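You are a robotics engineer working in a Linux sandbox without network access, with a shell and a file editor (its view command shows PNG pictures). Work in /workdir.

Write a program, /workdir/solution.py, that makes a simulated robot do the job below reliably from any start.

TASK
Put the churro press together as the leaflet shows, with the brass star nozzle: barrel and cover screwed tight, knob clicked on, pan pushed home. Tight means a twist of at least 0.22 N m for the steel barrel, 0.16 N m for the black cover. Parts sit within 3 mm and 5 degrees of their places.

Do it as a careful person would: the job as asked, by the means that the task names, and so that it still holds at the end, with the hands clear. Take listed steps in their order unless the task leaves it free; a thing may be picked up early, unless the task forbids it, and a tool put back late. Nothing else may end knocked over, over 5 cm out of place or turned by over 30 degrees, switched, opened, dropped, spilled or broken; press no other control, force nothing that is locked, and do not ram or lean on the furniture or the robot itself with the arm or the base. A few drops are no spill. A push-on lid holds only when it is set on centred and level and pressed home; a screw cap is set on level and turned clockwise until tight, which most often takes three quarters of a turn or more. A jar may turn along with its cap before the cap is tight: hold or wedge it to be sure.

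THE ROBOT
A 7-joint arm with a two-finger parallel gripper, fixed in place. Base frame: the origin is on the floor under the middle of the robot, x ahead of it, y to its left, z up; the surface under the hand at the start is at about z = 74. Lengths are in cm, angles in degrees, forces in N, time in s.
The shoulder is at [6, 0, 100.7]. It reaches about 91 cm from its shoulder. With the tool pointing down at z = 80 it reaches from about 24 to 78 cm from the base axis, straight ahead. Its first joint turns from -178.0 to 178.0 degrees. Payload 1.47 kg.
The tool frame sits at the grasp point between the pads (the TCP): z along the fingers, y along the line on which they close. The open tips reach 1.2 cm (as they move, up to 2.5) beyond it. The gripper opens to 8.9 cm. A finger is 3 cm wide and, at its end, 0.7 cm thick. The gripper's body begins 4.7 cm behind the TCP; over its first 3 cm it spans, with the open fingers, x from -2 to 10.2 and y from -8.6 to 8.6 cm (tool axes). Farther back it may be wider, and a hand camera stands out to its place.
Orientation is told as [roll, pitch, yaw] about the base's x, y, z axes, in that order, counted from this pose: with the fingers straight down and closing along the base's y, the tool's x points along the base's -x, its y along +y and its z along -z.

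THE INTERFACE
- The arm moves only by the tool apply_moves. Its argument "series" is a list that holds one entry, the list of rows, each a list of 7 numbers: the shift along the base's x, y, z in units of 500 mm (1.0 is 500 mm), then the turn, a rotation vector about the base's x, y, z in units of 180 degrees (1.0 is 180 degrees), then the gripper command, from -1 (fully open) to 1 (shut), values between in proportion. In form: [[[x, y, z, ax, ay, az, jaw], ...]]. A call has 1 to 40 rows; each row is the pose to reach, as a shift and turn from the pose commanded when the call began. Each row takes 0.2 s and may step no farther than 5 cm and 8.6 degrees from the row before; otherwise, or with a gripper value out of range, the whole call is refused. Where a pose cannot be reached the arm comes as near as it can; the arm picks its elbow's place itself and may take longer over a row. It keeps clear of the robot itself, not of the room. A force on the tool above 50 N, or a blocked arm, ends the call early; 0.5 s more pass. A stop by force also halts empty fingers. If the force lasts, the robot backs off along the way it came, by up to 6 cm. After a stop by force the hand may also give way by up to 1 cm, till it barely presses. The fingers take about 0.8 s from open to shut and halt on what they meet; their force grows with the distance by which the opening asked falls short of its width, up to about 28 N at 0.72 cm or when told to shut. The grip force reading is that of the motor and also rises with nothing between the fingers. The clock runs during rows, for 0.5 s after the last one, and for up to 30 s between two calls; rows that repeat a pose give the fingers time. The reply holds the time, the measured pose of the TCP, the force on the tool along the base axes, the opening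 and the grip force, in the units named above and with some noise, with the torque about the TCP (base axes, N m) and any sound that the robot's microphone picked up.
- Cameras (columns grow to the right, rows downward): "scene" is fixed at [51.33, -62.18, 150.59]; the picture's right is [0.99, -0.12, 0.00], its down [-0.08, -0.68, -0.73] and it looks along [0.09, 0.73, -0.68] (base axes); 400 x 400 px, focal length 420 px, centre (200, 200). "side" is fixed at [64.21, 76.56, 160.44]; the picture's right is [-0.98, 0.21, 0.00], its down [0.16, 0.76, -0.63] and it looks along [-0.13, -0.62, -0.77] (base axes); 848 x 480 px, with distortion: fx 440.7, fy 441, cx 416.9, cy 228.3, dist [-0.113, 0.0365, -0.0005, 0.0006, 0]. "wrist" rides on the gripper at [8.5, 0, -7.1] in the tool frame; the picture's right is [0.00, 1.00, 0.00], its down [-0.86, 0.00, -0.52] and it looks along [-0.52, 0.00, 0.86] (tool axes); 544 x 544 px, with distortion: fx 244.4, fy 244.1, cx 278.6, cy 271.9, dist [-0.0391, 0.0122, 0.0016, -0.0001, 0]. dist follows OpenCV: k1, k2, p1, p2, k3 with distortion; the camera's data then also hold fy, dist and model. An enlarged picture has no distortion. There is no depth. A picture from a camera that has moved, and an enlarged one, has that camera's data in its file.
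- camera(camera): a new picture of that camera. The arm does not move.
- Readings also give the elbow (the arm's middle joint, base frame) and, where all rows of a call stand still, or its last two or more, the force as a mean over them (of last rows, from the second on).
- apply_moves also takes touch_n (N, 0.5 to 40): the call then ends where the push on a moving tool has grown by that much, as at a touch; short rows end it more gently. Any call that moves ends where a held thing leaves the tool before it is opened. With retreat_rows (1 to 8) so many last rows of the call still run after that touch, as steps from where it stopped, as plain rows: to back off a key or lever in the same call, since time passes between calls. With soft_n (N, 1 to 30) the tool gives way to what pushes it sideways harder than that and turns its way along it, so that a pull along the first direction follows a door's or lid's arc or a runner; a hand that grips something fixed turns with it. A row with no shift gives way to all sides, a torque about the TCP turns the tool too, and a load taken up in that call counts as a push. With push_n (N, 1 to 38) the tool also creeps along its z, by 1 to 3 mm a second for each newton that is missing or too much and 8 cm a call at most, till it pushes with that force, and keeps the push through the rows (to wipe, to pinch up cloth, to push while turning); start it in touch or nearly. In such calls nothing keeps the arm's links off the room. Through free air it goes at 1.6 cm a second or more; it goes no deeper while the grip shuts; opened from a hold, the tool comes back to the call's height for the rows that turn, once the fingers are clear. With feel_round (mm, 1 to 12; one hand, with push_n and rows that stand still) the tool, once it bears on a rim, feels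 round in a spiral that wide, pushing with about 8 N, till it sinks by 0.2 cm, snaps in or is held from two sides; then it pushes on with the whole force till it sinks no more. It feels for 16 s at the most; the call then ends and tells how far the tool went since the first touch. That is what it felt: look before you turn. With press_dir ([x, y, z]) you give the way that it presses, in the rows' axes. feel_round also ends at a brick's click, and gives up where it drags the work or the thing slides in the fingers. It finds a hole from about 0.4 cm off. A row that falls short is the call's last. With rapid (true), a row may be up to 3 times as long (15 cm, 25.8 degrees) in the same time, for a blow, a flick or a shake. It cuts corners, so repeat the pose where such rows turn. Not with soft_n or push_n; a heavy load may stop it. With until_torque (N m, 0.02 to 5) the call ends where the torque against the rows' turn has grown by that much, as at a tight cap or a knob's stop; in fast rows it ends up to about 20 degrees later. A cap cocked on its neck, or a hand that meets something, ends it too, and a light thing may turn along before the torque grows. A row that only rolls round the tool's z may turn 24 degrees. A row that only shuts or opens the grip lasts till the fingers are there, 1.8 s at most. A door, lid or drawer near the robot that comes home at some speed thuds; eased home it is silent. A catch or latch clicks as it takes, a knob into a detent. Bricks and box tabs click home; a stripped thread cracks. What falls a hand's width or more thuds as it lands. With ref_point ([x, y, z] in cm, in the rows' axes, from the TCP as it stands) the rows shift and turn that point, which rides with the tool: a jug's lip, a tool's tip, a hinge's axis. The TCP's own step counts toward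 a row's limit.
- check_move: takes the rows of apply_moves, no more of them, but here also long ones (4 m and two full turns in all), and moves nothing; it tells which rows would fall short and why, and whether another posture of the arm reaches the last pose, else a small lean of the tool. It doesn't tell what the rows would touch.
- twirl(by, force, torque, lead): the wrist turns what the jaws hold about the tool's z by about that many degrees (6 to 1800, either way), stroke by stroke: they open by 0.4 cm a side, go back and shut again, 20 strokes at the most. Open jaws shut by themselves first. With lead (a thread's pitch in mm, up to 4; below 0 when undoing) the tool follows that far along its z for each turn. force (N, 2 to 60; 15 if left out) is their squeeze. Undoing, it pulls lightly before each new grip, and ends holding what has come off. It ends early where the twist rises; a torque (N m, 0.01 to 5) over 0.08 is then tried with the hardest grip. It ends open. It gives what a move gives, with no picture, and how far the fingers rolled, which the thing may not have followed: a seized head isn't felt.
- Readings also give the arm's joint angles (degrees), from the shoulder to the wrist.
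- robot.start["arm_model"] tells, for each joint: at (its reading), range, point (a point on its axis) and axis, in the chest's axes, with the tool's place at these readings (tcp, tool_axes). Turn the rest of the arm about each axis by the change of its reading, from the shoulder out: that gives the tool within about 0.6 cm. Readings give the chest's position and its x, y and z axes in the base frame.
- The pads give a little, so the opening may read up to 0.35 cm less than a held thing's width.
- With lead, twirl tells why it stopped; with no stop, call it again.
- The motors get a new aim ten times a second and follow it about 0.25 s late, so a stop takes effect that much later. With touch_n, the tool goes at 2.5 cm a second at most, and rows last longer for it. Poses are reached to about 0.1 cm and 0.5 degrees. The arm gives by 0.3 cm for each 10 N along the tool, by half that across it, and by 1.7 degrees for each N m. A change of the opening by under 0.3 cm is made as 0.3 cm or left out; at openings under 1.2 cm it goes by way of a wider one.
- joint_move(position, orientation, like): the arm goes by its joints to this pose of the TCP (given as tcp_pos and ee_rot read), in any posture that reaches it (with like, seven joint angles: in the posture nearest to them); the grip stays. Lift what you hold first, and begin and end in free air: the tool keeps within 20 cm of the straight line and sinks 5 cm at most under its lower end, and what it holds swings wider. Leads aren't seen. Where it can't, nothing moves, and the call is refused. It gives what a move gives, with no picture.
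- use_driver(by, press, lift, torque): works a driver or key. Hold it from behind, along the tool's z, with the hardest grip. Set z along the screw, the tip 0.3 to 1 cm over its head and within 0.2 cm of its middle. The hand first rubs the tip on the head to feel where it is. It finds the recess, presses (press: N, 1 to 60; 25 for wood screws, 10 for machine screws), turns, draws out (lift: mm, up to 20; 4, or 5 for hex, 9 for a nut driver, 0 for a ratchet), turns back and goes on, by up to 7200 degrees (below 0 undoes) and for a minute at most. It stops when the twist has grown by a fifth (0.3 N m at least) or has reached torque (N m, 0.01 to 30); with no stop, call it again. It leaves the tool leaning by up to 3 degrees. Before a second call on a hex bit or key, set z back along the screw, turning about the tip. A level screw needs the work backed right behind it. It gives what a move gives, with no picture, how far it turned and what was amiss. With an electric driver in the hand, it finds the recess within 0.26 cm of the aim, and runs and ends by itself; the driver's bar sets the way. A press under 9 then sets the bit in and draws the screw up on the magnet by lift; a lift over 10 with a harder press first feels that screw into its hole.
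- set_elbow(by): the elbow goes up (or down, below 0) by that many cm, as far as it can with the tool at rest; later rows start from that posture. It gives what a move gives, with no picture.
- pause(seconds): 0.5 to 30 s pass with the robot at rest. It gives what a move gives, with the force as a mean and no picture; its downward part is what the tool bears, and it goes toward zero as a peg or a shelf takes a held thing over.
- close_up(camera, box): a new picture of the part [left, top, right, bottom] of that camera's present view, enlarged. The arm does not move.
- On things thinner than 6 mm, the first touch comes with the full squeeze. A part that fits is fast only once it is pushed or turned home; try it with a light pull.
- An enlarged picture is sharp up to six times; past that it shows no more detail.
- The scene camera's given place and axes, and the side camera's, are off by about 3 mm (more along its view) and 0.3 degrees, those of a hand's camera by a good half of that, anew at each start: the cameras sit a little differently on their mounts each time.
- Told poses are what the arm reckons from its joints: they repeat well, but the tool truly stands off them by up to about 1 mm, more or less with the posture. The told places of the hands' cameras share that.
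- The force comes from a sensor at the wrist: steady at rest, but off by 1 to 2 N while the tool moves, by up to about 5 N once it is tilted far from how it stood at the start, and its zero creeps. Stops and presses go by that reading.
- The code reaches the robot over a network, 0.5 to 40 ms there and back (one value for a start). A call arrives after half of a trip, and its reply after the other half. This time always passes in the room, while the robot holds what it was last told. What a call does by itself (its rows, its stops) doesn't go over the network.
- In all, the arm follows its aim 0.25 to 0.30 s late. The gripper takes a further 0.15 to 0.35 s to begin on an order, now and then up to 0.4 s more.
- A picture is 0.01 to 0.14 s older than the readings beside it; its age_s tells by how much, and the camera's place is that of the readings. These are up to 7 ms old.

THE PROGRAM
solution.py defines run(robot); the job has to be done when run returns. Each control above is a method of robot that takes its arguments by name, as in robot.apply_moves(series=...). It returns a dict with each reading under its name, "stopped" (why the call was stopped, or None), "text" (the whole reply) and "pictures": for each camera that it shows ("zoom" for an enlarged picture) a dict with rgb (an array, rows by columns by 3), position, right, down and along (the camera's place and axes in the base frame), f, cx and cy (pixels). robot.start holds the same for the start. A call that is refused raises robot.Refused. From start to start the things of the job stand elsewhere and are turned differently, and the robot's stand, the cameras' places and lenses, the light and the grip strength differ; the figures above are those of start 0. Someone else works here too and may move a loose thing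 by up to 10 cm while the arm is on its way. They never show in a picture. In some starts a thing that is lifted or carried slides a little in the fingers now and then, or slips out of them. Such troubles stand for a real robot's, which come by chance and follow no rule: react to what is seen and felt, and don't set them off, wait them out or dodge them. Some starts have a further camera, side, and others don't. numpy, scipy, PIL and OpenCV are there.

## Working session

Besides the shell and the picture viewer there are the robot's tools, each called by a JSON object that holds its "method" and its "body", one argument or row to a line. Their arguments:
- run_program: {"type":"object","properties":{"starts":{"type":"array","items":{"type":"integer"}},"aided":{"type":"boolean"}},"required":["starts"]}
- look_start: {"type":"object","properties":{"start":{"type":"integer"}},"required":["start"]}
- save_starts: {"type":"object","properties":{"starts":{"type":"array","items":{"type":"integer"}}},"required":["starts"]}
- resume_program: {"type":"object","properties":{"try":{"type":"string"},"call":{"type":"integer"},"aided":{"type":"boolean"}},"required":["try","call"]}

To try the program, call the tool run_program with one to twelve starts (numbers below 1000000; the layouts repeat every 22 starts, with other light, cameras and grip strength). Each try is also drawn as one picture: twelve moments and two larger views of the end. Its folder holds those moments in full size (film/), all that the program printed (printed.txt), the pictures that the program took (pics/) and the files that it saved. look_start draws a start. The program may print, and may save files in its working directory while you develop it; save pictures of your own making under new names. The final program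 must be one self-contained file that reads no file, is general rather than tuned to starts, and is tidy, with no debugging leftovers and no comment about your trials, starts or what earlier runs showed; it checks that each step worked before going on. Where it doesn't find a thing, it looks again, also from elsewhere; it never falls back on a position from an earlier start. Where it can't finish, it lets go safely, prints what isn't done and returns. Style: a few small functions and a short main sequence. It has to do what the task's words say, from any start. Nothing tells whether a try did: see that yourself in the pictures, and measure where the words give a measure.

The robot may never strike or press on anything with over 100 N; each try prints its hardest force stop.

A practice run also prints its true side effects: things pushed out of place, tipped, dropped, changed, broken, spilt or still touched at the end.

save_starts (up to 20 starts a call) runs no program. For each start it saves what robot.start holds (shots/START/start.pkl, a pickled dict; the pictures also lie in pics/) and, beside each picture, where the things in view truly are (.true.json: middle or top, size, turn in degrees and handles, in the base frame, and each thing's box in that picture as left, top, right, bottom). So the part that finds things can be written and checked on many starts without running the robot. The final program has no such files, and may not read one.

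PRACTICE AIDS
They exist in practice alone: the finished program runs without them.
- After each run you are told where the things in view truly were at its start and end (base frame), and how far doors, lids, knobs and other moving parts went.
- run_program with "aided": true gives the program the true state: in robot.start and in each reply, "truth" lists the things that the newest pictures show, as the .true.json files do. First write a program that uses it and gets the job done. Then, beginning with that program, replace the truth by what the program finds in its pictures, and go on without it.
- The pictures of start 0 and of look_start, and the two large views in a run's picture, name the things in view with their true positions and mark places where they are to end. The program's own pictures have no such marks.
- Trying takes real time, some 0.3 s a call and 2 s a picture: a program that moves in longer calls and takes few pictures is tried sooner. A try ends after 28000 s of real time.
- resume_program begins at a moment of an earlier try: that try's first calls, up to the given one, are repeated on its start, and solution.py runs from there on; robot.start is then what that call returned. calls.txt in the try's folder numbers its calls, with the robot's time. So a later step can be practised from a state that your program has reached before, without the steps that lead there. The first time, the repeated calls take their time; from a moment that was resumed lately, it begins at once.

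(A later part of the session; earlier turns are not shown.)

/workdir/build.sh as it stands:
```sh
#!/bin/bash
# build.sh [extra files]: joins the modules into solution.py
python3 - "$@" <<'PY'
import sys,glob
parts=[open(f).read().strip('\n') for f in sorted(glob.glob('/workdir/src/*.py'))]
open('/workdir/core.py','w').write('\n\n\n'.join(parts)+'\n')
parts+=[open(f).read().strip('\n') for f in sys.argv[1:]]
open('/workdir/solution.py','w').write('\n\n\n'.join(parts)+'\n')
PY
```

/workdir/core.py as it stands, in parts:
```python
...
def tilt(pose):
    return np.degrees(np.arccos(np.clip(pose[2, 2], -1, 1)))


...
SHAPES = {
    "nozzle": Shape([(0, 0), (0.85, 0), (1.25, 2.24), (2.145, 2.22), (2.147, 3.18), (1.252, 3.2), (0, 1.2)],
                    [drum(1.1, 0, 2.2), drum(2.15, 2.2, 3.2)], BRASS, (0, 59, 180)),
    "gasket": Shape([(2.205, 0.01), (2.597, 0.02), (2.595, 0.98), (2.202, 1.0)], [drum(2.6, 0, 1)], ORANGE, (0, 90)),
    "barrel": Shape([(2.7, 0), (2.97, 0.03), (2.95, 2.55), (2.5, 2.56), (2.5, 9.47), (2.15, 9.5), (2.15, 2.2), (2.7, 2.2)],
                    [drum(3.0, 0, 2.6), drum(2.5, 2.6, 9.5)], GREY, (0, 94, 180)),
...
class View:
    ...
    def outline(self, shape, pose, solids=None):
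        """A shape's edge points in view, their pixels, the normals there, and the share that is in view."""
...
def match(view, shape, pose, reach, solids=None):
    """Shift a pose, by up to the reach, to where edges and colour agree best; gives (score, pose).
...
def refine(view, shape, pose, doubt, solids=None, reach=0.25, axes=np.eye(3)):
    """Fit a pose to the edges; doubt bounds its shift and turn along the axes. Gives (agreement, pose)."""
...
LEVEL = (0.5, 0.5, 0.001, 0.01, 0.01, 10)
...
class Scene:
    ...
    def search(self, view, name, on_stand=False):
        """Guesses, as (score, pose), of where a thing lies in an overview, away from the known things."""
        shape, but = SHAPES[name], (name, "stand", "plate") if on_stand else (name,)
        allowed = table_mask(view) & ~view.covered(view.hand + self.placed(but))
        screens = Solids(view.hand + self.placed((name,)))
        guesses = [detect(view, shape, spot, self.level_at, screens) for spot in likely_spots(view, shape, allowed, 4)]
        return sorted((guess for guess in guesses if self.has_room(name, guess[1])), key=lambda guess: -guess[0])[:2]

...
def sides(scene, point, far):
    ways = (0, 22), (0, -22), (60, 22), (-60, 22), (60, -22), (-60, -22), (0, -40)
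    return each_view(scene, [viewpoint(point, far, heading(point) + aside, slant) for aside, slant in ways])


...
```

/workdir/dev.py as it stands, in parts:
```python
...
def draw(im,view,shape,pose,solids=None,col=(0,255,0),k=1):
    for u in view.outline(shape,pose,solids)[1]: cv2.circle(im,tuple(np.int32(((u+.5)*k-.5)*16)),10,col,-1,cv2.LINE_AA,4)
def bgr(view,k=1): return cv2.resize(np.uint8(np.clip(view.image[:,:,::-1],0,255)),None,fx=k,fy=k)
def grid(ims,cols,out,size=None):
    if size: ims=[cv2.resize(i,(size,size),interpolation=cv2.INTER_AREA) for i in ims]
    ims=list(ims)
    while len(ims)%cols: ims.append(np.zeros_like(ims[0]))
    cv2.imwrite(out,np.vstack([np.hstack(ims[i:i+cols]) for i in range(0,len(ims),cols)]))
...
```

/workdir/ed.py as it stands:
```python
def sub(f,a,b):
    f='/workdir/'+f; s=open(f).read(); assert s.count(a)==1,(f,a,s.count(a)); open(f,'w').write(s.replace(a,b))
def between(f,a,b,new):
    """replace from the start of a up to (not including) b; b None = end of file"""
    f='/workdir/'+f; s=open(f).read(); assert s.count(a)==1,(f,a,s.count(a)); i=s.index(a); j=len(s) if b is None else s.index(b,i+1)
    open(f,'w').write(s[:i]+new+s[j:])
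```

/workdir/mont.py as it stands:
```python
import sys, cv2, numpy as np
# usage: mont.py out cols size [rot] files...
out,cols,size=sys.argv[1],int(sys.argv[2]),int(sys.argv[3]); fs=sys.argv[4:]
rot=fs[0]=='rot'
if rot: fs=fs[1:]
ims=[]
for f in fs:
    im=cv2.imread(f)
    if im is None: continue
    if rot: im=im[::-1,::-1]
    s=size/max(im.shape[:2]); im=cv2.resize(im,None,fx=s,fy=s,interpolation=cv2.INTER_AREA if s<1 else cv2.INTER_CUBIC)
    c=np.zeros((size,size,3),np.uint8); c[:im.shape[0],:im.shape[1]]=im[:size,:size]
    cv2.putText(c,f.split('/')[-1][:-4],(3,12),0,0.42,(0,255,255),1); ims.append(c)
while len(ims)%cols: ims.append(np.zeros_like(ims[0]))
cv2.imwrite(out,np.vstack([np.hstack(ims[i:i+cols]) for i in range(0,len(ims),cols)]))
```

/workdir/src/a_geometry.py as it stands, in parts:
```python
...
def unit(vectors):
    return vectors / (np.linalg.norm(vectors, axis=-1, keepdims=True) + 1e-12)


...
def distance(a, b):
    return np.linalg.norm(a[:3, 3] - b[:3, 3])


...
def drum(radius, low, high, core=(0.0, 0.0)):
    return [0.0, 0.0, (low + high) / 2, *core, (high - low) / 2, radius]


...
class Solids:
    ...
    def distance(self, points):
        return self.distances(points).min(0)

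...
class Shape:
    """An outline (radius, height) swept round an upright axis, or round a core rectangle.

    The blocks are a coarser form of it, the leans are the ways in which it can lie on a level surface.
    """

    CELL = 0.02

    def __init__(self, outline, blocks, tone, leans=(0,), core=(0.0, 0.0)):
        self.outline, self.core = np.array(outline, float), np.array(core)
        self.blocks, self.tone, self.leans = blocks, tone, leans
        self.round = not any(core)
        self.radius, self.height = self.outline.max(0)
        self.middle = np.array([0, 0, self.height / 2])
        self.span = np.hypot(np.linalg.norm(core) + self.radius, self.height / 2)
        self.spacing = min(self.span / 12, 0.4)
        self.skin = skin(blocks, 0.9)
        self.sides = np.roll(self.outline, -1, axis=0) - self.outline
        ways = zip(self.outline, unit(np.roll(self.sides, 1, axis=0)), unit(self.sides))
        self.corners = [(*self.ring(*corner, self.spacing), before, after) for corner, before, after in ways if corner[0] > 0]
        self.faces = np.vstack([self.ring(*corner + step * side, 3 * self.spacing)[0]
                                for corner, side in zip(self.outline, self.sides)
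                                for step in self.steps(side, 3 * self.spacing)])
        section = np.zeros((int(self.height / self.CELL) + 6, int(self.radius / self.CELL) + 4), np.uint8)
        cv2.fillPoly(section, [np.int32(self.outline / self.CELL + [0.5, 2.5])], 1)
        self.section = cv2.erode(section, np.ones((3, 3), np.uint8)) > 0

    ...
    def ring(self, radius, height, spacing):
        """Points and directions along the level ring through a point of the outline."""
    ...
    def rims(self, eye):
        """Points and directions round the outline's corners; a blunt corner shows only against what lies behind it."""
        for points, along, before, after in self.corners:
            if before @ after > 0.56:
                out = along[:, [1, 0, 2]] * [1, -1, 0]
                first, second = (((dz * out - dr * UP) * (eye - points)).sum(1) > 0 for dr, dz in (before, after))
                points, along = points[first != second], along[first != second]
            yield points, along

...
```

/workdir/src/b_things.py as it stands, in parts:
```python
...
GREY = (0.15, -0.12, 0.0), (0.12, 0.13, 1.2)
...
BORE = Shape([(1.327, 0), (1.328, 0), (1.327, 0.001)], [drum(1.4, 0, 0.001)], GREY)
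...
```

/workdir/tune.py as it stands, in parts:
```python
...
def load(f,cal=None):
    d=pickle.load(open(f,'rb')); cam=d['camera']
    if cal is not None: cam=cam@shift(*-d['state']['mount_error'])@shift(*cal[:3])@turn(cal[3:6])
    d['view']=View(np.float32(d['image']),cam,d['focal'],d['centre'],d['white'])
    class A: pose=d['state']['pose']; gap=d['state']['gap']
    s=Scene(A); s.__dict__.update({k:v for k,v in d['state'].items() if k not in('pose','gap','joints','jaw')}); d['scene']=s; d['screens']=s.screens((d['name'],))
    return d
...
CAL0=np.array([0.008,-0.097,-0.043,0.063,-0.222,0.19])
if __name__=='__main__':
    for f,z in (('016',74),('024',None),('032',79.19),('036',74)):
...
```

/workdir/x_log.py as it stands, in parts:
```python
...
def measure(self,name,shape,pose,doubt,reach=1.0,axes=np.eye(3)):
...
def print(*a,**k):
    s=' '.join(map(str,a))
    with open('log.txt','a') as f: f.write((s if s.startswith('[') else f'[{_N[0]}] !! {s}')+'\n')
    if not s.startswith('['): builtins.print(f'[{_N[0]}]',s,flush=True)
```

```bash
cd /workdir && cat > st.py <<'E'
import re,sys,glob,numpy as np,collections
np.set_printoptions(suppress=True,precision=2,linewidth=200)
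vec=lambda s:np.array([float(x) for x in s.split()])
S=collections.defaultdict(list)
for f in sorted(sum((glob.glob(f'runs/{a}*/log.txt') for a in sys.argv[1:]),[])):
    part=None; infit=False
    for l in open(f):
        if m:=re.search(r'== (move|fit) (\w+)',l): part=m[2]; infit=m[1]=='fit'; done=False
        if m:=re.search(r'measure (\w+) +(held)? *([\d.]+) at \[(.*?)\] d \[(.*?)\] turn \[(.*?)\]',l):
            if part is None: continue
            kind='held' if m[2] else 'table' if not infit else 'mate' if m[1]!=part else 'placed'
            S[part,kind].append([float(m[3]),*vec(m[5]),*vec(m[6])[:2]])
        if m:=re.search(r'inspect (\w+) ([\d.]+) mid.*moved \[(.*?)\]',l):
            if float(m[2])>.28: S[m[1],'inspect'].append([float(m[2]),*vec(m[3])])
        if m:=re.search(r'feel_round.*touch: \[(.*?)\]',l): S[part,'feel'].append([0,*vec(m[1].replace(',',' '))])
        if m:=re.search(r'(set_on|screw_down|slide_in) foot \[(.*?)\]',l): S[part,m[1]].append([0,*vec(m[2])])
for k in sorted(S):
    a=np.array(S[k]); print(f"{k[0]:8s}{k[1]:11s}n{len(a):3d} agree {np.median(a[:,0]):.2f}/{a[:,0].min():.2f}  med",np.median(a[:,1:],0),' sd',1.48*np.median(np.abs(a[:,1:]-np.median(a[:,1:],0)),0),' max',np.abs(a[:,1:]-np.median(a[:,1:],0)).max(0))
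E
python3 st.py 030 031
```

```text
barrel  feel       n  7 agree 0.00/0.00  med [-0.04 -0.01 -0.05]  sd [0.15 0.04 0.03]  max [0.24 0.08 0.42]
barrel  held       n 14 agree 0.81/0.71  med [-0.01 -0.04 -0.03 -0.01 -0.2 ]  sd [0.13 0.13 0.05 0.38 0.36]  max [0.24 0.14 0.28 0.7  1.23]
barrel  inspect    n 20 agree 0.42/0.34  med [ 0.04 -0.06  0.  ]  sd [0.06 0.07 0.07]  max [0.22 0.4  0.12]
barrel  mate       n  6 agree 0.97/0.85  med [0.04 0.04 0.   0.   0.  ]  sd [0.09 0.04 0.   0.   0.  ]  max [0.14 0.09 0.   0.   0.  ]
barrel  placed     n  5 agree 0.81/0.72  med [-0.01  0.01  0.03  0.    0.  ]  sd [0.04 0.01 0.01 0.   0.  ]  max [0.04 0.06 0.04 0.   0.  ]
barrel  screw_down n  5 agree 0.00/0.00  med [-0.02  0.02  6.41]  sd [0.09 0.09 0.15]  max [0.15 0.2  0.16]
barrel  set_on     n  5 agree 0.00/0.00  med [0.01 0.05 6.96]  sd [0.04 0.04 0.04]  max [0.15 0.11 0.06]
barrel  table      n 16 agree 0.79/0.61  med [-0.01 -0.01  0.04  0.    0.  ]  sd [0.07 0.07 0.09 0.   0.  ]  max [0.49 1.44 0.17 0.   0.  ]
cover   feel       n  5 agree 0.00/0.00  med [-0.08  0.   -0.43]  sd [0.07 0.03 0.07]  max [0.07 0.07 0.43]
cover   held       n  5 agree 0.95/0.86  med [ 0.06  0.07 -0.01 -0.18 -0.02]  sd [0.06 0.04 0.07 0.38 0.19]  max [0.21 0.16 0.14 0.38 0.63]
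cover   inspect    n 10 agree 0.57/0.47  med [-0.04  0.03  0.07]  sd [0.02 0.03 0.02]  max [0.29 0.21 0.14]
cover   mate       n  5 agree 1.00/0.99  med [0.02 0.01 0.   0.   0.  ]  sd [0.01 0.01 0.   0.   0.  ]  max [0.02 0.03 0.   0.   0.  ]
cover   placed     n  5 agree 0.94/0.93  med [0.02 0.02 0.02 0.   0.  ]  sd [0.01 0.03 0.06 0.   0.  ]  max [0.05 0.06 0.05 0.   0.  ]
cover   screw_down n  5 agree 0.00/0.00  med [-0.05  0.04 14.92]  sd [0.07 0.21 0.03]  max [0.17 0.25 0.06]
cover   set_on     n  5 agree 0.00/0.00  med [-0.03  0.01 15.37]  sd [0.04 0.01 0.06]  max [0.03 0.05 0.05]
cover   table      n  6 agree 0.97/0.90  med [-0.05  0.   -0.04  0.    0.  ]  sd [0.13 0.04 0.02 0.   0.  ]  max [0.16 0.07 0.24 0.   0.  ]
disc    feel       n  1 agree 0.00/0.00  med [-0.32 -0.11  0.01]  sd [0. 0. 0.]  max [0. 0. 0.]
disc    held       n  6 agree 0.94/0.92  med [ 0.04  0.06 -0.04  0.03 -0.32]  sd [0.07 0.04 0.09 0.29 0.08]  max [0.12 0.17 0.23 0.32 0.85]
disc    inspect    n  6 agree 0.69/0.63  med [ 0.04  0.07 -0.06]  sd [0.15 0.09 0.05]  max [0.41 0.19 0.05]
disc    mate       n  5 agree 0.86/0.59  med [-0.04 -0.03  0.    0.    0.  ]  sd [0.15 0.03 0.   0.   0.  ]  max [0.13 0.06 0.   0.   0.  ]
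disc    placed     n  5 agree 0.96/0.95  med [ 0.01 -0.01 -0.02  0.    0.  ]  sd [0.12 0.06 0.01 0.   0.  ]  max [0.11 0.14 0.03 0.   0.  ]
disc    set_on     n  5 agree 0.00/0.00  med [-0.1  -0.05 18.9 ]  sd [0.09 0.06 0.03]  max [0.12 0.11 0.04]
disc    table      n  6 agree 0.98/0.97  med [-0.08  0.03  0.01  0.    0.  ]  sd [0.06 0.08 0.03 0.   0.  ]  max [0.08 0.11 0.18 0.   0.  ]
gasket  feel       n  5 agree 0.00/0.00  med [-0.2  -0.1  -0.39]  sd [0.18 0.16 0.19]  max [0.46 0.35 0.21]
gasket  held       n  6 agree 0.92/0.52  med [-0.01  0.07 -0.02 -0.32  0.07]  sd [0.1  0.09 0.18 0.61 0.53]  max [0.36 0.17 0.22 4.29 2.06]
gasket  inspect    n  6 agree 0.88/0.79  med [-0.14 -0.01 -0.07]  sd [0.2  0.31 0.01]  max [0.5  0.45 0.14]
gasket  mate       n  6 agree 0.92/0.74  med [0.04 0.04 0.   0.   0.  ]  sd [0.04 0.03 0.   0.   0.  ]  max [0.09 0.06 0.   0.   0.  ]
gasket  placed     n  6 agree 0.96/0.91  med [-0.01  0.04 -0.05  0.    0.  ]  sd [0.06 0.07 0.04 0.   0.  ]  max [0.16 0.07 0.22 0.   0.  ]
gasket  set_on     n  6 agree 0.00/0.00  med [-0.03 -0.03  7.99]  sd [0.18 0.11 0.22]  max [0.4  0.35 0.19]
gasket  table      n  6 agree 0.97/0.95  med [-0.05  0.    0.02  0.    0.  ]  sd [0.07 0.04 0.04 0.   0.  ]  max [0.07 0.07 0.15 0.   0.  ]
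knob    feel       n  4 agree 0.00/0.00  med [-0.17 -0.   -0.47]  sd [0.17 0.1  0.73]  max [0.15 0.08 0.52]
knob    held       n  5 agree 0.88/0.85  med [-0.05  0.06  0.02 -0.19  0.32]  sd [0.01 0.01 0.06 0.12 0.41]  max [0.04 0.15 0.31 0.28 1.06]
knob    inspect    n  5 agree 0.79/0.72  med [ 0.    0.09 -0.08]  sd [0.09 0.15 0.  ]  max [0.42 0.36 0.05]
knob    mate       n  5 agree 0.95/0.65  med [0.02 0.01 0.   0.   0.  ]  sd [0.03 0.1  0.   0.   0.  ]  max [0.27 0.12 0.   0.   0.  ]
knob    placed     n  5 agree 0.95/0.93  med [ 0.03  0.   -0.01  0.    0.  ]  sd [0.04 0.01 0.03 0.   0.  ]  max [0.07 0.07 0.16 0.   0.  ]
knob    set_on     n  5 agree 0.00/0.00  med [ 0.03  0.07 20.43]  sd [0.1  0.12 0.03]  max [0.25 0.2  0.03]
knob    table      n  5 agree 0.97/0.92  med [-0.03  0.05  0.06  0.    0.  ]  sd [0.12 0.03 0.03 0.   0.  ]  max [0.11 0.06 0.23 0.   0.  ]
nozzle  feel       n  2 agree 0.00/0.00  med [-0.13  0.   -0.05]  sd [0.16 0.07 0.01]  max [0.11 0.05 0.01]
nozzle  held       n 21 agree 0.77/0.72  med [ 0.    0.   -0.07  0.16  1.73]  sd [0.07 0.03 0.09 0.25 0.43]  max [0.17 0.16 0.23 0.99 2.17]
nozzle  inspect    n 31 agree 0.52/0.33  med [ 0.    0.   -0.03]  sd [0.06 0.09 0.03]  max [0.42 0.45 0.73]
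nozzle  mate       n  6 agree 1.00/0.60  med [0.01 0.02 0.   0.   0.  ]  sd [0.01 0.04 0.   0.   0.  ]  max [0.06 0.1  0.   0.   0.  ]
nozzle  placed     n  6 agree 0.86/0.82  med [ 0.04  0.06 -0.04  0.    0.  ]  sd [0.04 0.04 0.03 0.   0.  ]  max [0.1  0.07 0.21 0.   0.  ]
nozzle  set_on     n  6 agree 0.00/0.00  med [0.01 0.03 5.21]  sd [0.06 0.06 0.09]  max [0.13 0.11 0.23]
nozzle  table      n 23 agree 0.78/0.72  med [-0.02  0.02 -0.03  0.    0.  ]  sd [0.04 0.06 0.04 0.   0.  ]  max [0.14 0.1  0.16 0.   0.  ]
pan     held       n  7 agree 0.69/0.56  med [-0.05  0.02 -0.01  0.1   1.03]  sd [0.06 0.1  0.09 0.58 1.52]  max [0.07 0.12 0.28 0.93 2.22]
pan     inspect    n 14 agree 0.45/0.35  med [ 0.1  -0.02 -0.11]  sd [0.16 0.06 0.19]  max [0.41 0.38 0.52]
pan     placed     n  4 agree 0.53/0.47  med [ 0.    0.   -0.02  0.    0.  ]  sd [0.01 0.06 0.05 0.   0.  ]  max [0.04 0.08 0.12 0.   0.  ]
pan     slide_in   n  4 agree 0.00/0.00  med [-1.94 -0.01  0.6 ]  sd [0.06 0.03 0.07]  max [0.07 0.07 0.22]
pan     table      n 14 agree 0.69/0.51  med [-0.08  0.   -0.01  0.    0.  ]  sd [0.04 0.03 0.04 0.   0.  ]  max [0.3  0.27 0.14 0.   0.  ]
plunger feel       n  4 agree 0.00/0.00  med [-0.12 -0.1  -0.01]  sd [0.04 0.04 0.01]  max [0.04 0.15 0.01]
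plunger held       n  6 agree 0.85/0.48  med [-0.07 -0.01 -0.08 -0.22 -0.48]  sd [0.09 0.1  0.04 0.47 0.42]  max [0.28 0.09 0.26 0.56 0.48]
plunger inspect    n  6 agree 0.73/0.60  med [-0.09  0.09 -0.01]  sd [0.27 0.3  0.04]  max [0.72 0.33 0.06]
plunger mate       n  5 agree 1.00/1.00  med [0.03 0.   0.   0.   0.  ]  sd [0.01 0.03 0.   0.   0.  ]  max [0.07 0.02 0.   0.   0.  ]
plunger placed     n  5 agree 0.95/0.86  med [-0.03 -0.03  0.    0.    0.  ]  sd [0.   0.01 0.03 0.   0.  ]  max [0.08 0.04 0.08 0.   0.  ]
plunger set_on     n  5 agree 0.00/0.00  med [ 0.08 -0.04  8.51]  sd [0.04 0.06 0.03]  max [0.05 0.11 0.09]
plunger table      n  6 agree 0.95/0.89  med [0.01 0.   0.01 0.   0.  ]  sd [0.05 0.04 0.04 0.   0.  ]  max [0.11 0.05 0.1  0.   0.  ]
```

```bash
cd /workdir && for r in 030_start0 030_start1 031_start2 031_start4 031_start5 031_start6; do echo $r; grep -h "CAL\|measure stand" runs/$r/log.txt | head -4 | cut -c1-100; grep -h "measure" runs/$r/log.txt | grep -v held | awk '{print}' | sed -e 's/.*measure \([a-z]*\).* d \[\([^]]*\)\].*/\1 \2/' | awk '$4!=0 && $1!="stand" {printf "%s %s, ", substr($1,1,3), $4} END {print ""}'; done
```

```text
030_start0
[12]   measure stand  1.00 at [65.97 10.01 81.39] d [-0.13  0.25 -0.  ] turn [0. 0. 0.]
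[14]   measure stand  1.00 at [65.93  9.85 81.41] d [-0.17  0.09  0.02] turn [-0. -0. -0.]
[16]   measure stand  1.00 at [66.08  9.85 81.4 ] d [-0.02  0.08  0.01] turn [-0. -0. -0.]
[16] CAL [-0.05 -0.09 -0.03] [66.03  9.93 74.  ] 0.16 leaflet [85.  0.]
noz -0.18, noz -0.03, gas 0.04, gas -0.04, bar 0.04, bar 0.09, bar 0.04, plu 0.01, cov -0.27, cov 0.06, dis 0.02, dis -0.01, kno 0.06, kno -0.01, pan -0.01, pan 0.04, 
030_start1
[13]   measure stand  1.00 at [70.88 14.84 81.43] d [0.06 0.12 0.04] turn [-0. -0. -0.]
[15]   measure stand  1.00 at [71.12 14.74 81.39] d [0.3  0.01 0.  ] turn [ 0. -0.  0.]
[17]   measure stand  1.00 at [71.33 14.96 81.41] d [0.51 0.23 0.02] turn [ 0. -0. -0.]
[17] CAL [-0.22 -0.01  0.03] [71.09 14.95 74.  ] 0.27 leaflet [91.51 16.57]
dis -0.1, noz 0.03, noz -0.09, gas 0.05, gas -0.08, bar -0.04, bar -0.03, bar -0.02, bar -0.01, plu 0.06, plu 0.01, plu -0.02, cov -0.02, cov -0.03, cov 0.02, dis 0.04, dis -0.04, kno -0.17, kno -0.17, pan 0.07, pan 0.08, pan -0.04, pan -0.01, 
031_start2
[12]   measure stand  1.00 at [66.2  -0.19 81.62] d [-0.27 -0.31  0.23] turn [-0. -0. -0.]
[14]   measure stand  1.00 at [66.27  0.05 81.56] d [-0.2  -0.07  0.17] turn [ 0. -0. -0.]
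[16]   measure stand  1.00 at [66.1   0.27 81.62] d [-0.37  0.15  0.23] turn [ 0. -0. -0.]
[16] CAL [0.04 0.08 0.31] [66.1   0.02 74.  ] 0.13 leaflet [ 89.06 -11.07]
noz -0.19, noz -0.06, gas -0.06, bar 0.1, bar 0.04, bar 0.03, plu 0.11, plu 0.02, cov -0.04, cov -0.03, dis 0.01, dis -0.02, kno 0.07, kno 0.01, pan -0.03, pan -0.04, pan -0.03, 
031_start4
[12]   measure stand  0.64 at [66.19 20.18 80.5 ] d [ 0.24 -0.36 -0.89] turn [ 0. -0.  0.]
[14]   measure stand  1.00 at [65.99 20.33 81.72] d [ 0.04 -0.21  0.33] turn [ 0.  0. -0.]
[16]   measure stand  1.00 at [65.85 20.16 81.68] d [-0.1  -0.38  0.29] turn [-0.  0. -0.]
[16] CAL [0.16 0.03 0.13] [65.96 20.03 74.  ] -0.52 leaflet [88.74 11.22]
noz 0.08, noz 0.17, gas -0.05, gas 0.17, bar 0.1, bar 0.21, [17 [65.26, [17 the, [17 [65.05, [17 the, 
031_start5
[12]   measure stand  1.00 at [65.89  4.75 81.61] d [-0.19 -0.09  0.22] turn [ 0. -0. -0.]
[14]   measure stand  1.00 at [66.04  4.79 81.59] d [-0.03 -0.04  0.2 ] turn [ 0. -0. -0.]
[16]   measure stand  1.00 at [66.03  5.02 81.6 ] d [-0.04  0.19  0.21] turn [-0. -0. -0.]
[16] CAL [-0.09 -0.    0.26] [65.93  4.89 74.  ] -0.09 leaflet [87.54  1.62]
noz -0.02, noz -0.05, gas 0.04, gas -0.08, bar 0.03, bar 0.07, bar -0.03, bar 0.03, plu -0.05, plu -0.02, cov -0.02, cov 0.01, dis 0.03, dis -0.02, kno -0.05, pan -0.05, pan -0.03, pan 0.12, pan 0.03, 
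031_start6
[29]   measure stand  1.00 at [66.18  5.31 81.22] d [ 0.21  0.39 -0.17] turn [0. 0. 0.]
[31]   measure stand  1.00 at [65.78  5.09 81.38] d [-0.18  0.16 -0.01] turn [-0.  0.  0.]
[33]   measure stand  1.00 at [66.01  4.63 81.34] d [ 0.04 -0.29 -0.05] turn [-0. -0.  0.]
[33] CAL [ 0.12 -0.26 -0.2 ] [66.13  4.96 74.  ] -0.14 leaflet [84.03  8.04]
noz -0.04, noz -0.02, gas -0.13, gas -0.02, bar 0.06, bar -0.09, bar -0.03, bar 0.02, plu 0.08, cov -0.08, cov 0.06, dis -0.17, dis 0.01, kno 0.08, kno -0.06, pan -0.02, pan 0.02, pan -0.13, pan -0.14, 
```

```bash
cd /workdir && ls runs/031_start6/*pan*.jpg; python3 mont.py v/a.png 3 500 runs/031_start4/m012_stand.jpg runs/031_start4/m014_stand.jpg runs/031_start5/m363_pan.jpg runs/031_start5/m354_pan.jpg runs/031_start5/i326_pan.jpg runs/031_start6/m38*_pan.jpg
```

```text
runs/031_start6/i304_pan.jpg
runs/031_start6/i330_pan.jpg
runs/031_start6/i335_pan.jpg
runs/031_start6/i359_pan.jpg
runs/031_start6/m309_pan.jpg
runs/031_start6/m342_pan.jpg
runs/031_start6/m365_pan.jpg
runs/031_start6/m377_pan.jpg
runs/031_start6/m384_pan.jpg
```

View /workdir/v/a.png

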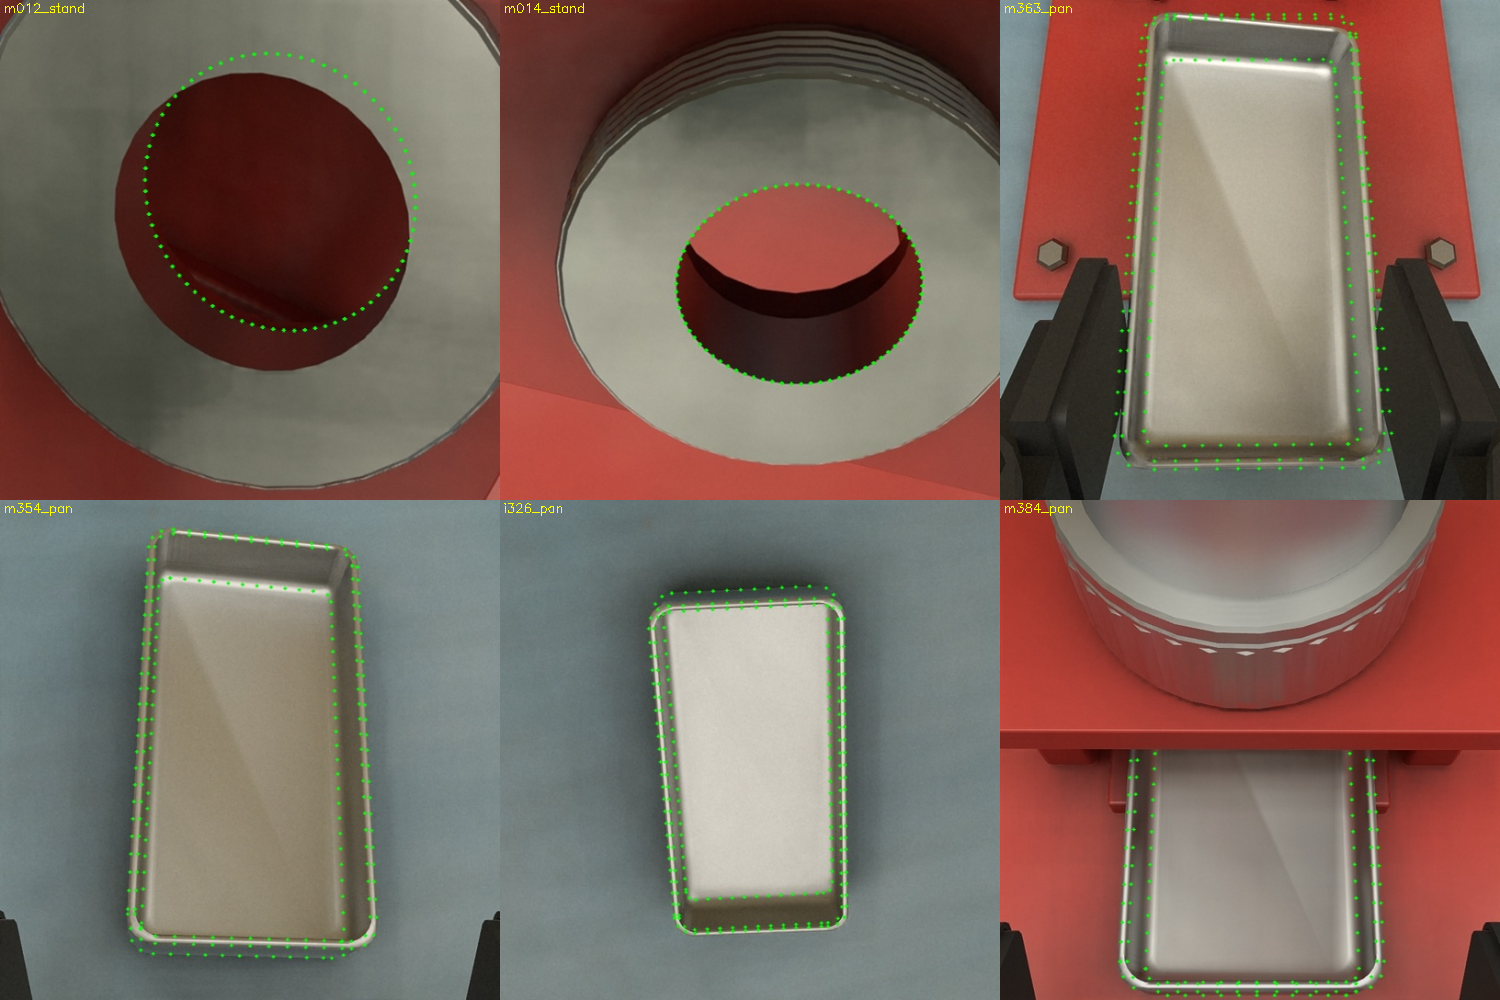

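```bash
cd /workdir && cat > t2.py <<'E'
from tune import *
ims=[]
for f in ('031_start5/m308','031_start6/m309','031_start2/m256','030_start0/m*'):
    g=[x for x in sorted(glob.glob(f'runs/{f}_pan.jpg'))]
    if not g: print('none',f); continue
    d=load(g[0].replace('_pan.jpg','.pkl')); v=d['view']; sh=SHAPES['pan']
    p=d['fit'].copy(); print(g[0],p[:3,3],tilt(p)); p[2,3]=74
    p=refine(v,sh,p,LEVEL,d['screens'],0.2)[1]
    im=bgr(v,2); draw(im,v,sh,p,d['screens'],k=2); ims.append(im)
    print(im.shape)
grid(ims[:2],2,'v/a.png',900)
E
ls runs/031_start2/*pan* runs/030_start0/*pan*; python3 t2.py
```

```text
runs/030_start0/i256_pan.jpg
runs/030_start0/m261_pan.jpg
runs/030_start0/m272_pan.jpg
runs/030_start0/m279_pan.jpg
runs/031_start2/i253_pan.jpg
runs/031_start2/i274_pan.jpg
runs/031_start2/m256_pan.jpg
runs/031_start2/m279_pan.jpg
runs/031_start2/m291_pan.jpg
runs/031_start2/m298_pan.jpg
runs/031_start5/m308_pan.jpg [ 60.13  -18.032  73.885] 0.004150495692944657
(1088, 1088, 3)
runs/031_start6/m309_pan.jpg [ 78.77  -32.725  73.967] 0.001125842596421549
(1088, 1088, 3)
runs/031_start2/m256_pan.jpg [ 47.775 -36.222  73.914] 0.0053564129668222755
(1088, 1088, 3)
runs/030_start0/m261_pan.jpg [55.512 -7.325 73.958] 0.0026537978243761206
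(1088, 1088, 3)
```

View /workdir/v/a.png

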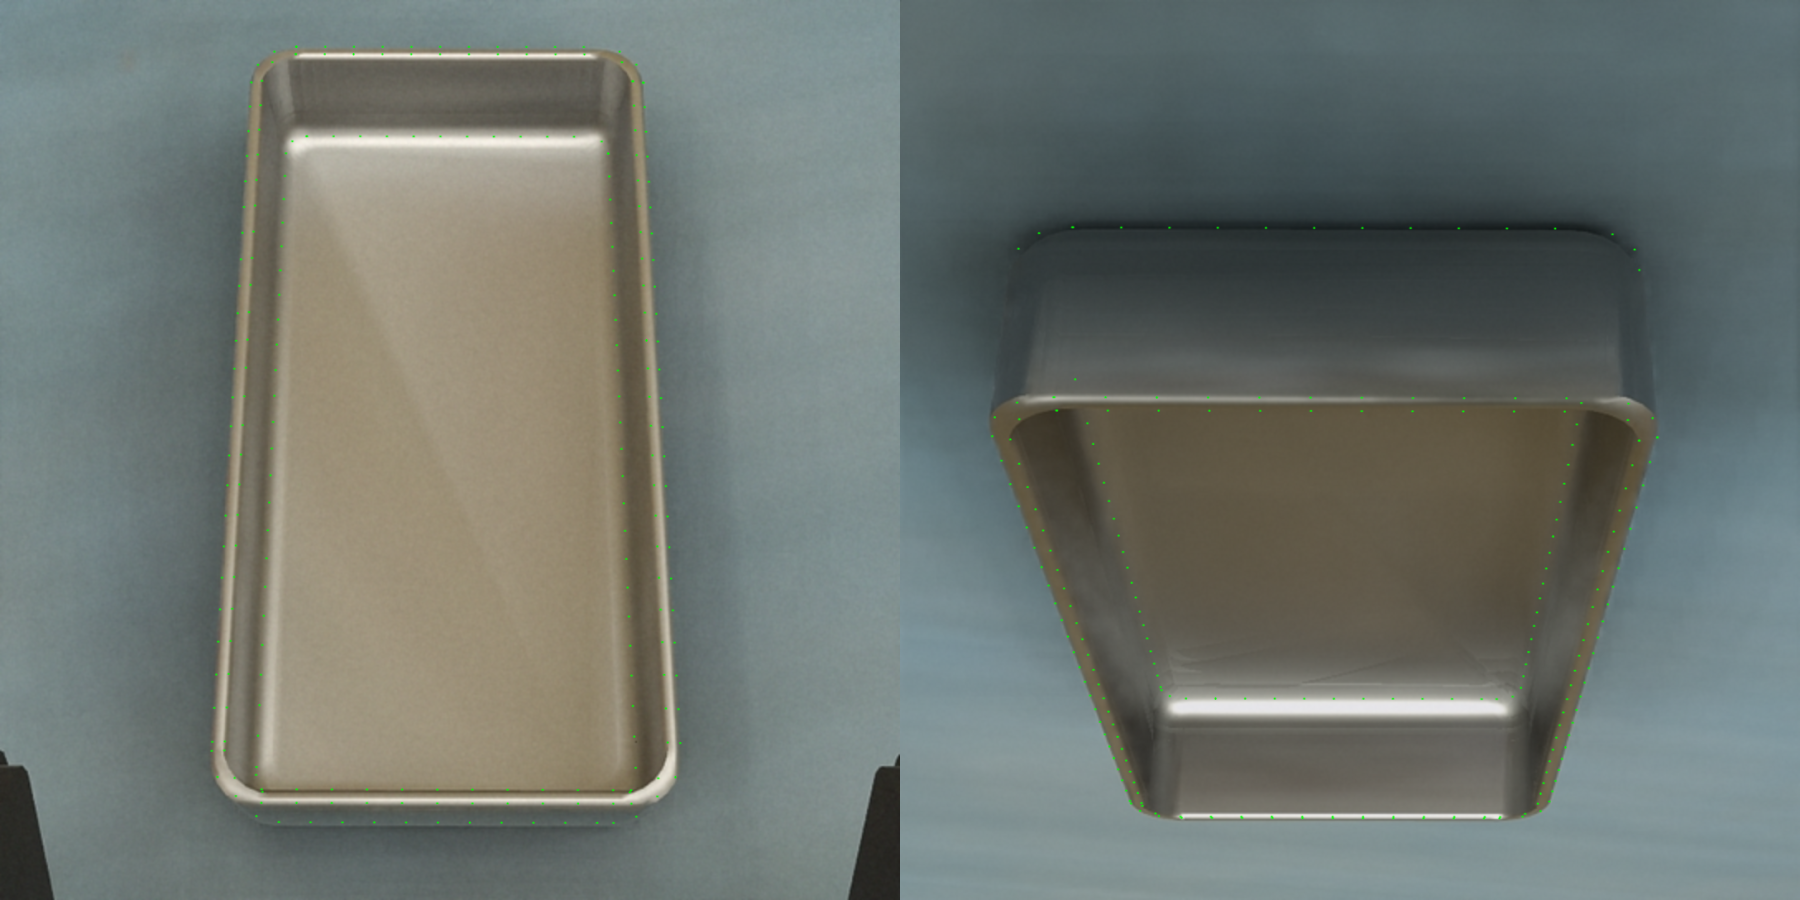

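```bash
cd /workdir && grep -H "measure plunger  " runs/03*/log.txt | grep "83.4 *\]\|91.8 *\]" | cut -c6-110 | grep "91.8"; python3 mont.py v/a.png 5 360 $(grep -H "measure plunger  " runs/03*/log.txt | grep "91.8 *\]" | sed -e 's/log.txt:\[\([0-9]*\)\].*/m\1_plunger.jpg/')
```

```text
030_start0/log.txt:[209]   measure plunger  0.66 at [65.89  9.9  91.8 ] d [-0.14 -0.03  0.  ] turn [-0.  
030_start0/log.txt:[235]   measure plunger  0.98 at [66.05  9.94 91.8 ] d [0.02 0.01 0.  ] turn [-0. -0. 
030_start1/log.txt:[307]   measure plunger  0.86 at [71.15 14.89 91.8 ] d [ 0.06 -0.05  0.  ] turn [-0.  
030_start1/log.txt:[332]   measure plunger  0.67 at [71.38 15.07 91.8 ] d [0.29 0.13 0.  ] turn [ 0.   -0
031_start2/log.txt:[207]   measure plunger  0.89 at [66.09 -0.03 91.8 ] d [-0.01 -0.05 -0.  ] turn [-0.  
031_start2/log.txt:[232]   measure plunger  0.98 at [66.09 -0.03 91.8 ] d [-0.   -0.06 -0.  ] turn [ 0.  
031_start5/log.txt:[238]   measure plunger  0.86 at [65.89  4.86 91.8 ] d [-0.04 -0.03  0.  ] turn [ 0.  
031_start5/log.txt:[262]   measure plunger  0.95 at [65.94  4.88 91.8 ] d [ 0.   -0.01 -0.  ] turn [ 0.  
031_start6/log.txt:[253]   measure plunger  0.59 at [65.96  4.98 91.8 ] d [-0.17  0.03  0.  ] turn [ 0.  
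031_start6/log.txt:[283]   measure plunger  0.65 at [66.28  5.09 91.8 ] d [0.15 0.13 0.  ] turn [ 0. -0. 
```

View /workdir/v/a.png

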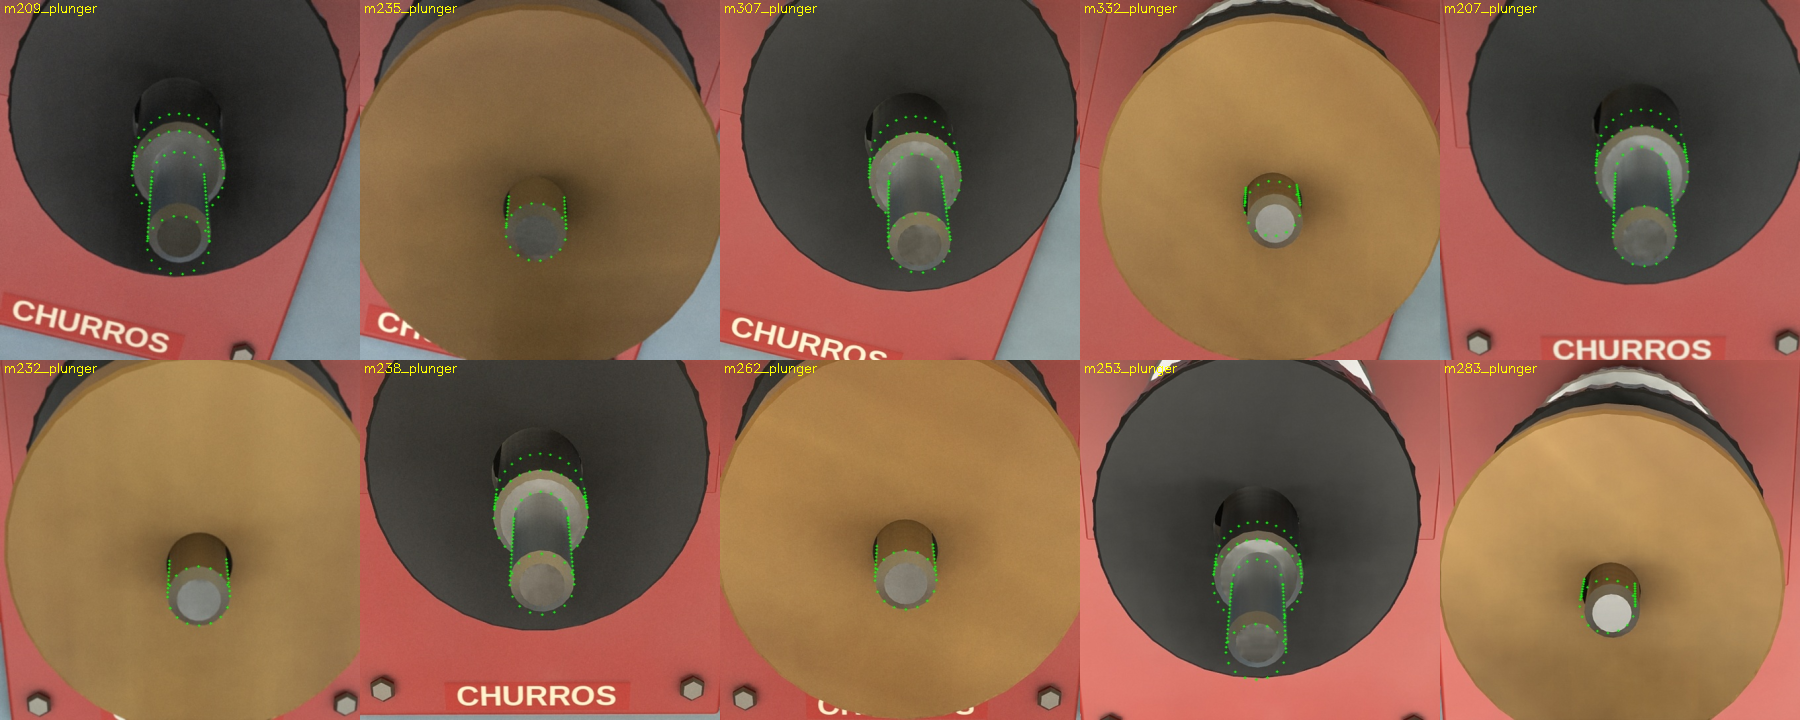

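```bash
cd /workdir && python3 - <<'E'
from ed import *
sub('src/a_geometry.py','''    The blocks are a coarser form of it, the leans are the ways in which it can lie on a level surface.
''','''    The blocks are a coarser form of it, the leans are the ways in which it can lie on a level surface.
    Where creases are listed, just those corners of the outline are looked for.
''')
sub('src/a_geometry.py','leans=(0,), core=(0.0, 0.0)):\n        self.outline, self.core = np.array(outline, float), np.array(core)',
 'leans=(0,), core=(0.0, 0.0), creases=()):\n        self.outline, self.core, self.creases = np.array(outline, float), np.array(core), creases')
sub('src/a_geometry.py','''        ways = zip(self.outline, unit(np.roll(self.sides, 1, axis=0)), unit(self.sides))
        self.corners = [(*self.ring(*corner, self.spacing), before, after) for corner, before, after in ways if corner[0] > 0]
''','''        self.corners = [(*self.ring(*self.outline[i], self.spacing), unit(self.sides[i - 1]), unit(self.sides[i]))
                        for i in creases or np.flatnonzero(self.outline[:, 0])]
''')
sub('src/a_geometry.py','if before @ after > 0.56:','if before @ after > 0.56 and not self.creases:')
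between('src/b_things.py','BORE = ','STAND = ','''BORE = Shape([(1.327, 0), (2.0, 0), (1.327, 0.001)], [drum(1.6, 0, 0.001)], GREY, creases=(2,))
MOUTH = Shape([(2.15, 0), (2.4, 0), (2.15, 0.001)], [drum(2.3, 0, 0.001)], GREY, creases=(2,))
PIN = Shape([(0, 0.5), (0.7, 0.5), (0.7, 0.9), (0.6, 1.0), (0.4, 1.0), (0.4, 3.6), (0.29, 3.7), (0, 3.7)],
            [drum(0.7, 0.5, 1.0), drum(0.4, 1.0, 3.7)], GREY, creases=(2, 3, 5, 6))
''')
E
./build.sh x_log.py; cat > t3.py <<'E'
from tune import *
import subprocess
def again(f,shape):
    d=load(f); s=d['scene']; s.close_up=lambda *a:d['view']
    a,p=s.measure(d['name'],shape,d['guess'],d['doubt'],d['reach'],d['axes']); return d,a,p
if __name__=='__main__':
  ims=[]
  for f in sorted(glob.glob('runs/03*/log.txt')):
    for l in open(f):
        m=re.match(r'\[(\d+)\] +measure (plunger|stand|barrel)  ([\d.]+) at \[(.*?)\]',l)
        if not m: continue
        z=float(m[4].split()[2]); shape=BORE if m[2]=='stand' else PIN if abs(z-91.8)<.01 else MOUTH if abs(z-89.85)<.01 else None
        if shape is None: continue
        d,a,p=again(f.replace('log.txt',f'm{int(m[1]):03d}.pkl'),shape)
        if shape is PIN or abs(a-float(m[3]))>.05 or distance(p,d['fit'])>.03: print(f[5:16],m[1],m[2],m[3],round(a,2),(p[:3,3]-d['guess'][:3,3]).round(2),(d['fit'][:3,3]-d['guess'][:3,3]).round(2))
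        if shape is PIN: im=bgr(d['view']); draw(im,d['view'],shape,p,d['screens']); ims.append(im[130:,65:-65])
  grid(ims,5,'v/a.png',380)
E
python3 t3.py
```

```text
030_start0/ 209 plunger 0.66 0.91 [-0.02 -0.02  0.  ] [-0.14 -0.03  0.  ]
030_start0/ 235 plunger 0.98 0.93 [-0.  0.  0.] [0.02 0.01 0.  ]
030_start1/ 307 plunger 0.86 0.9 [ 0.05 -0.06  0.  ] [ 0.06 -0.05  0.  ]
030_start1/ 332 plunger 0.67 0.99 [ 0.11  0.04 -0.  ] [0.29 0.13 0.  ]
031_start2/ 207 plunger 0.89 0.96 [-0.03 -0.05 -0.  ] [-0.01 -0.05 -0.  ]
031_start2/ 232 plunger 0.98 0.94 [-0.02 -0.06  0.  ] [-0.   -0.06 -0.  ]
031_start4/ 12 stand 0.64 1.0 [ 0.24 -0.36  0.31] [ 0.24 -0.36 -0.89]
031_start5/ 238 plunger 0.86 0.87 [-0.06 -0.03  0.  ] [-0.04 -0.03  0.  ]
031_start5/ 262 plunger 0.95 0.92 [-0.01 -0.01 -0.  ] [ 0.   -0.01 -0.  ]
031_start6/ 253 plunger 0.59 0.82 [-0.06  0.01  0.  ] [-0.17  0.03  0.  ]
031_start6/ 283 plunger 0.65 0.5 [0.08 0.16 0.  ] [0.15 0.13 0.  ]
```

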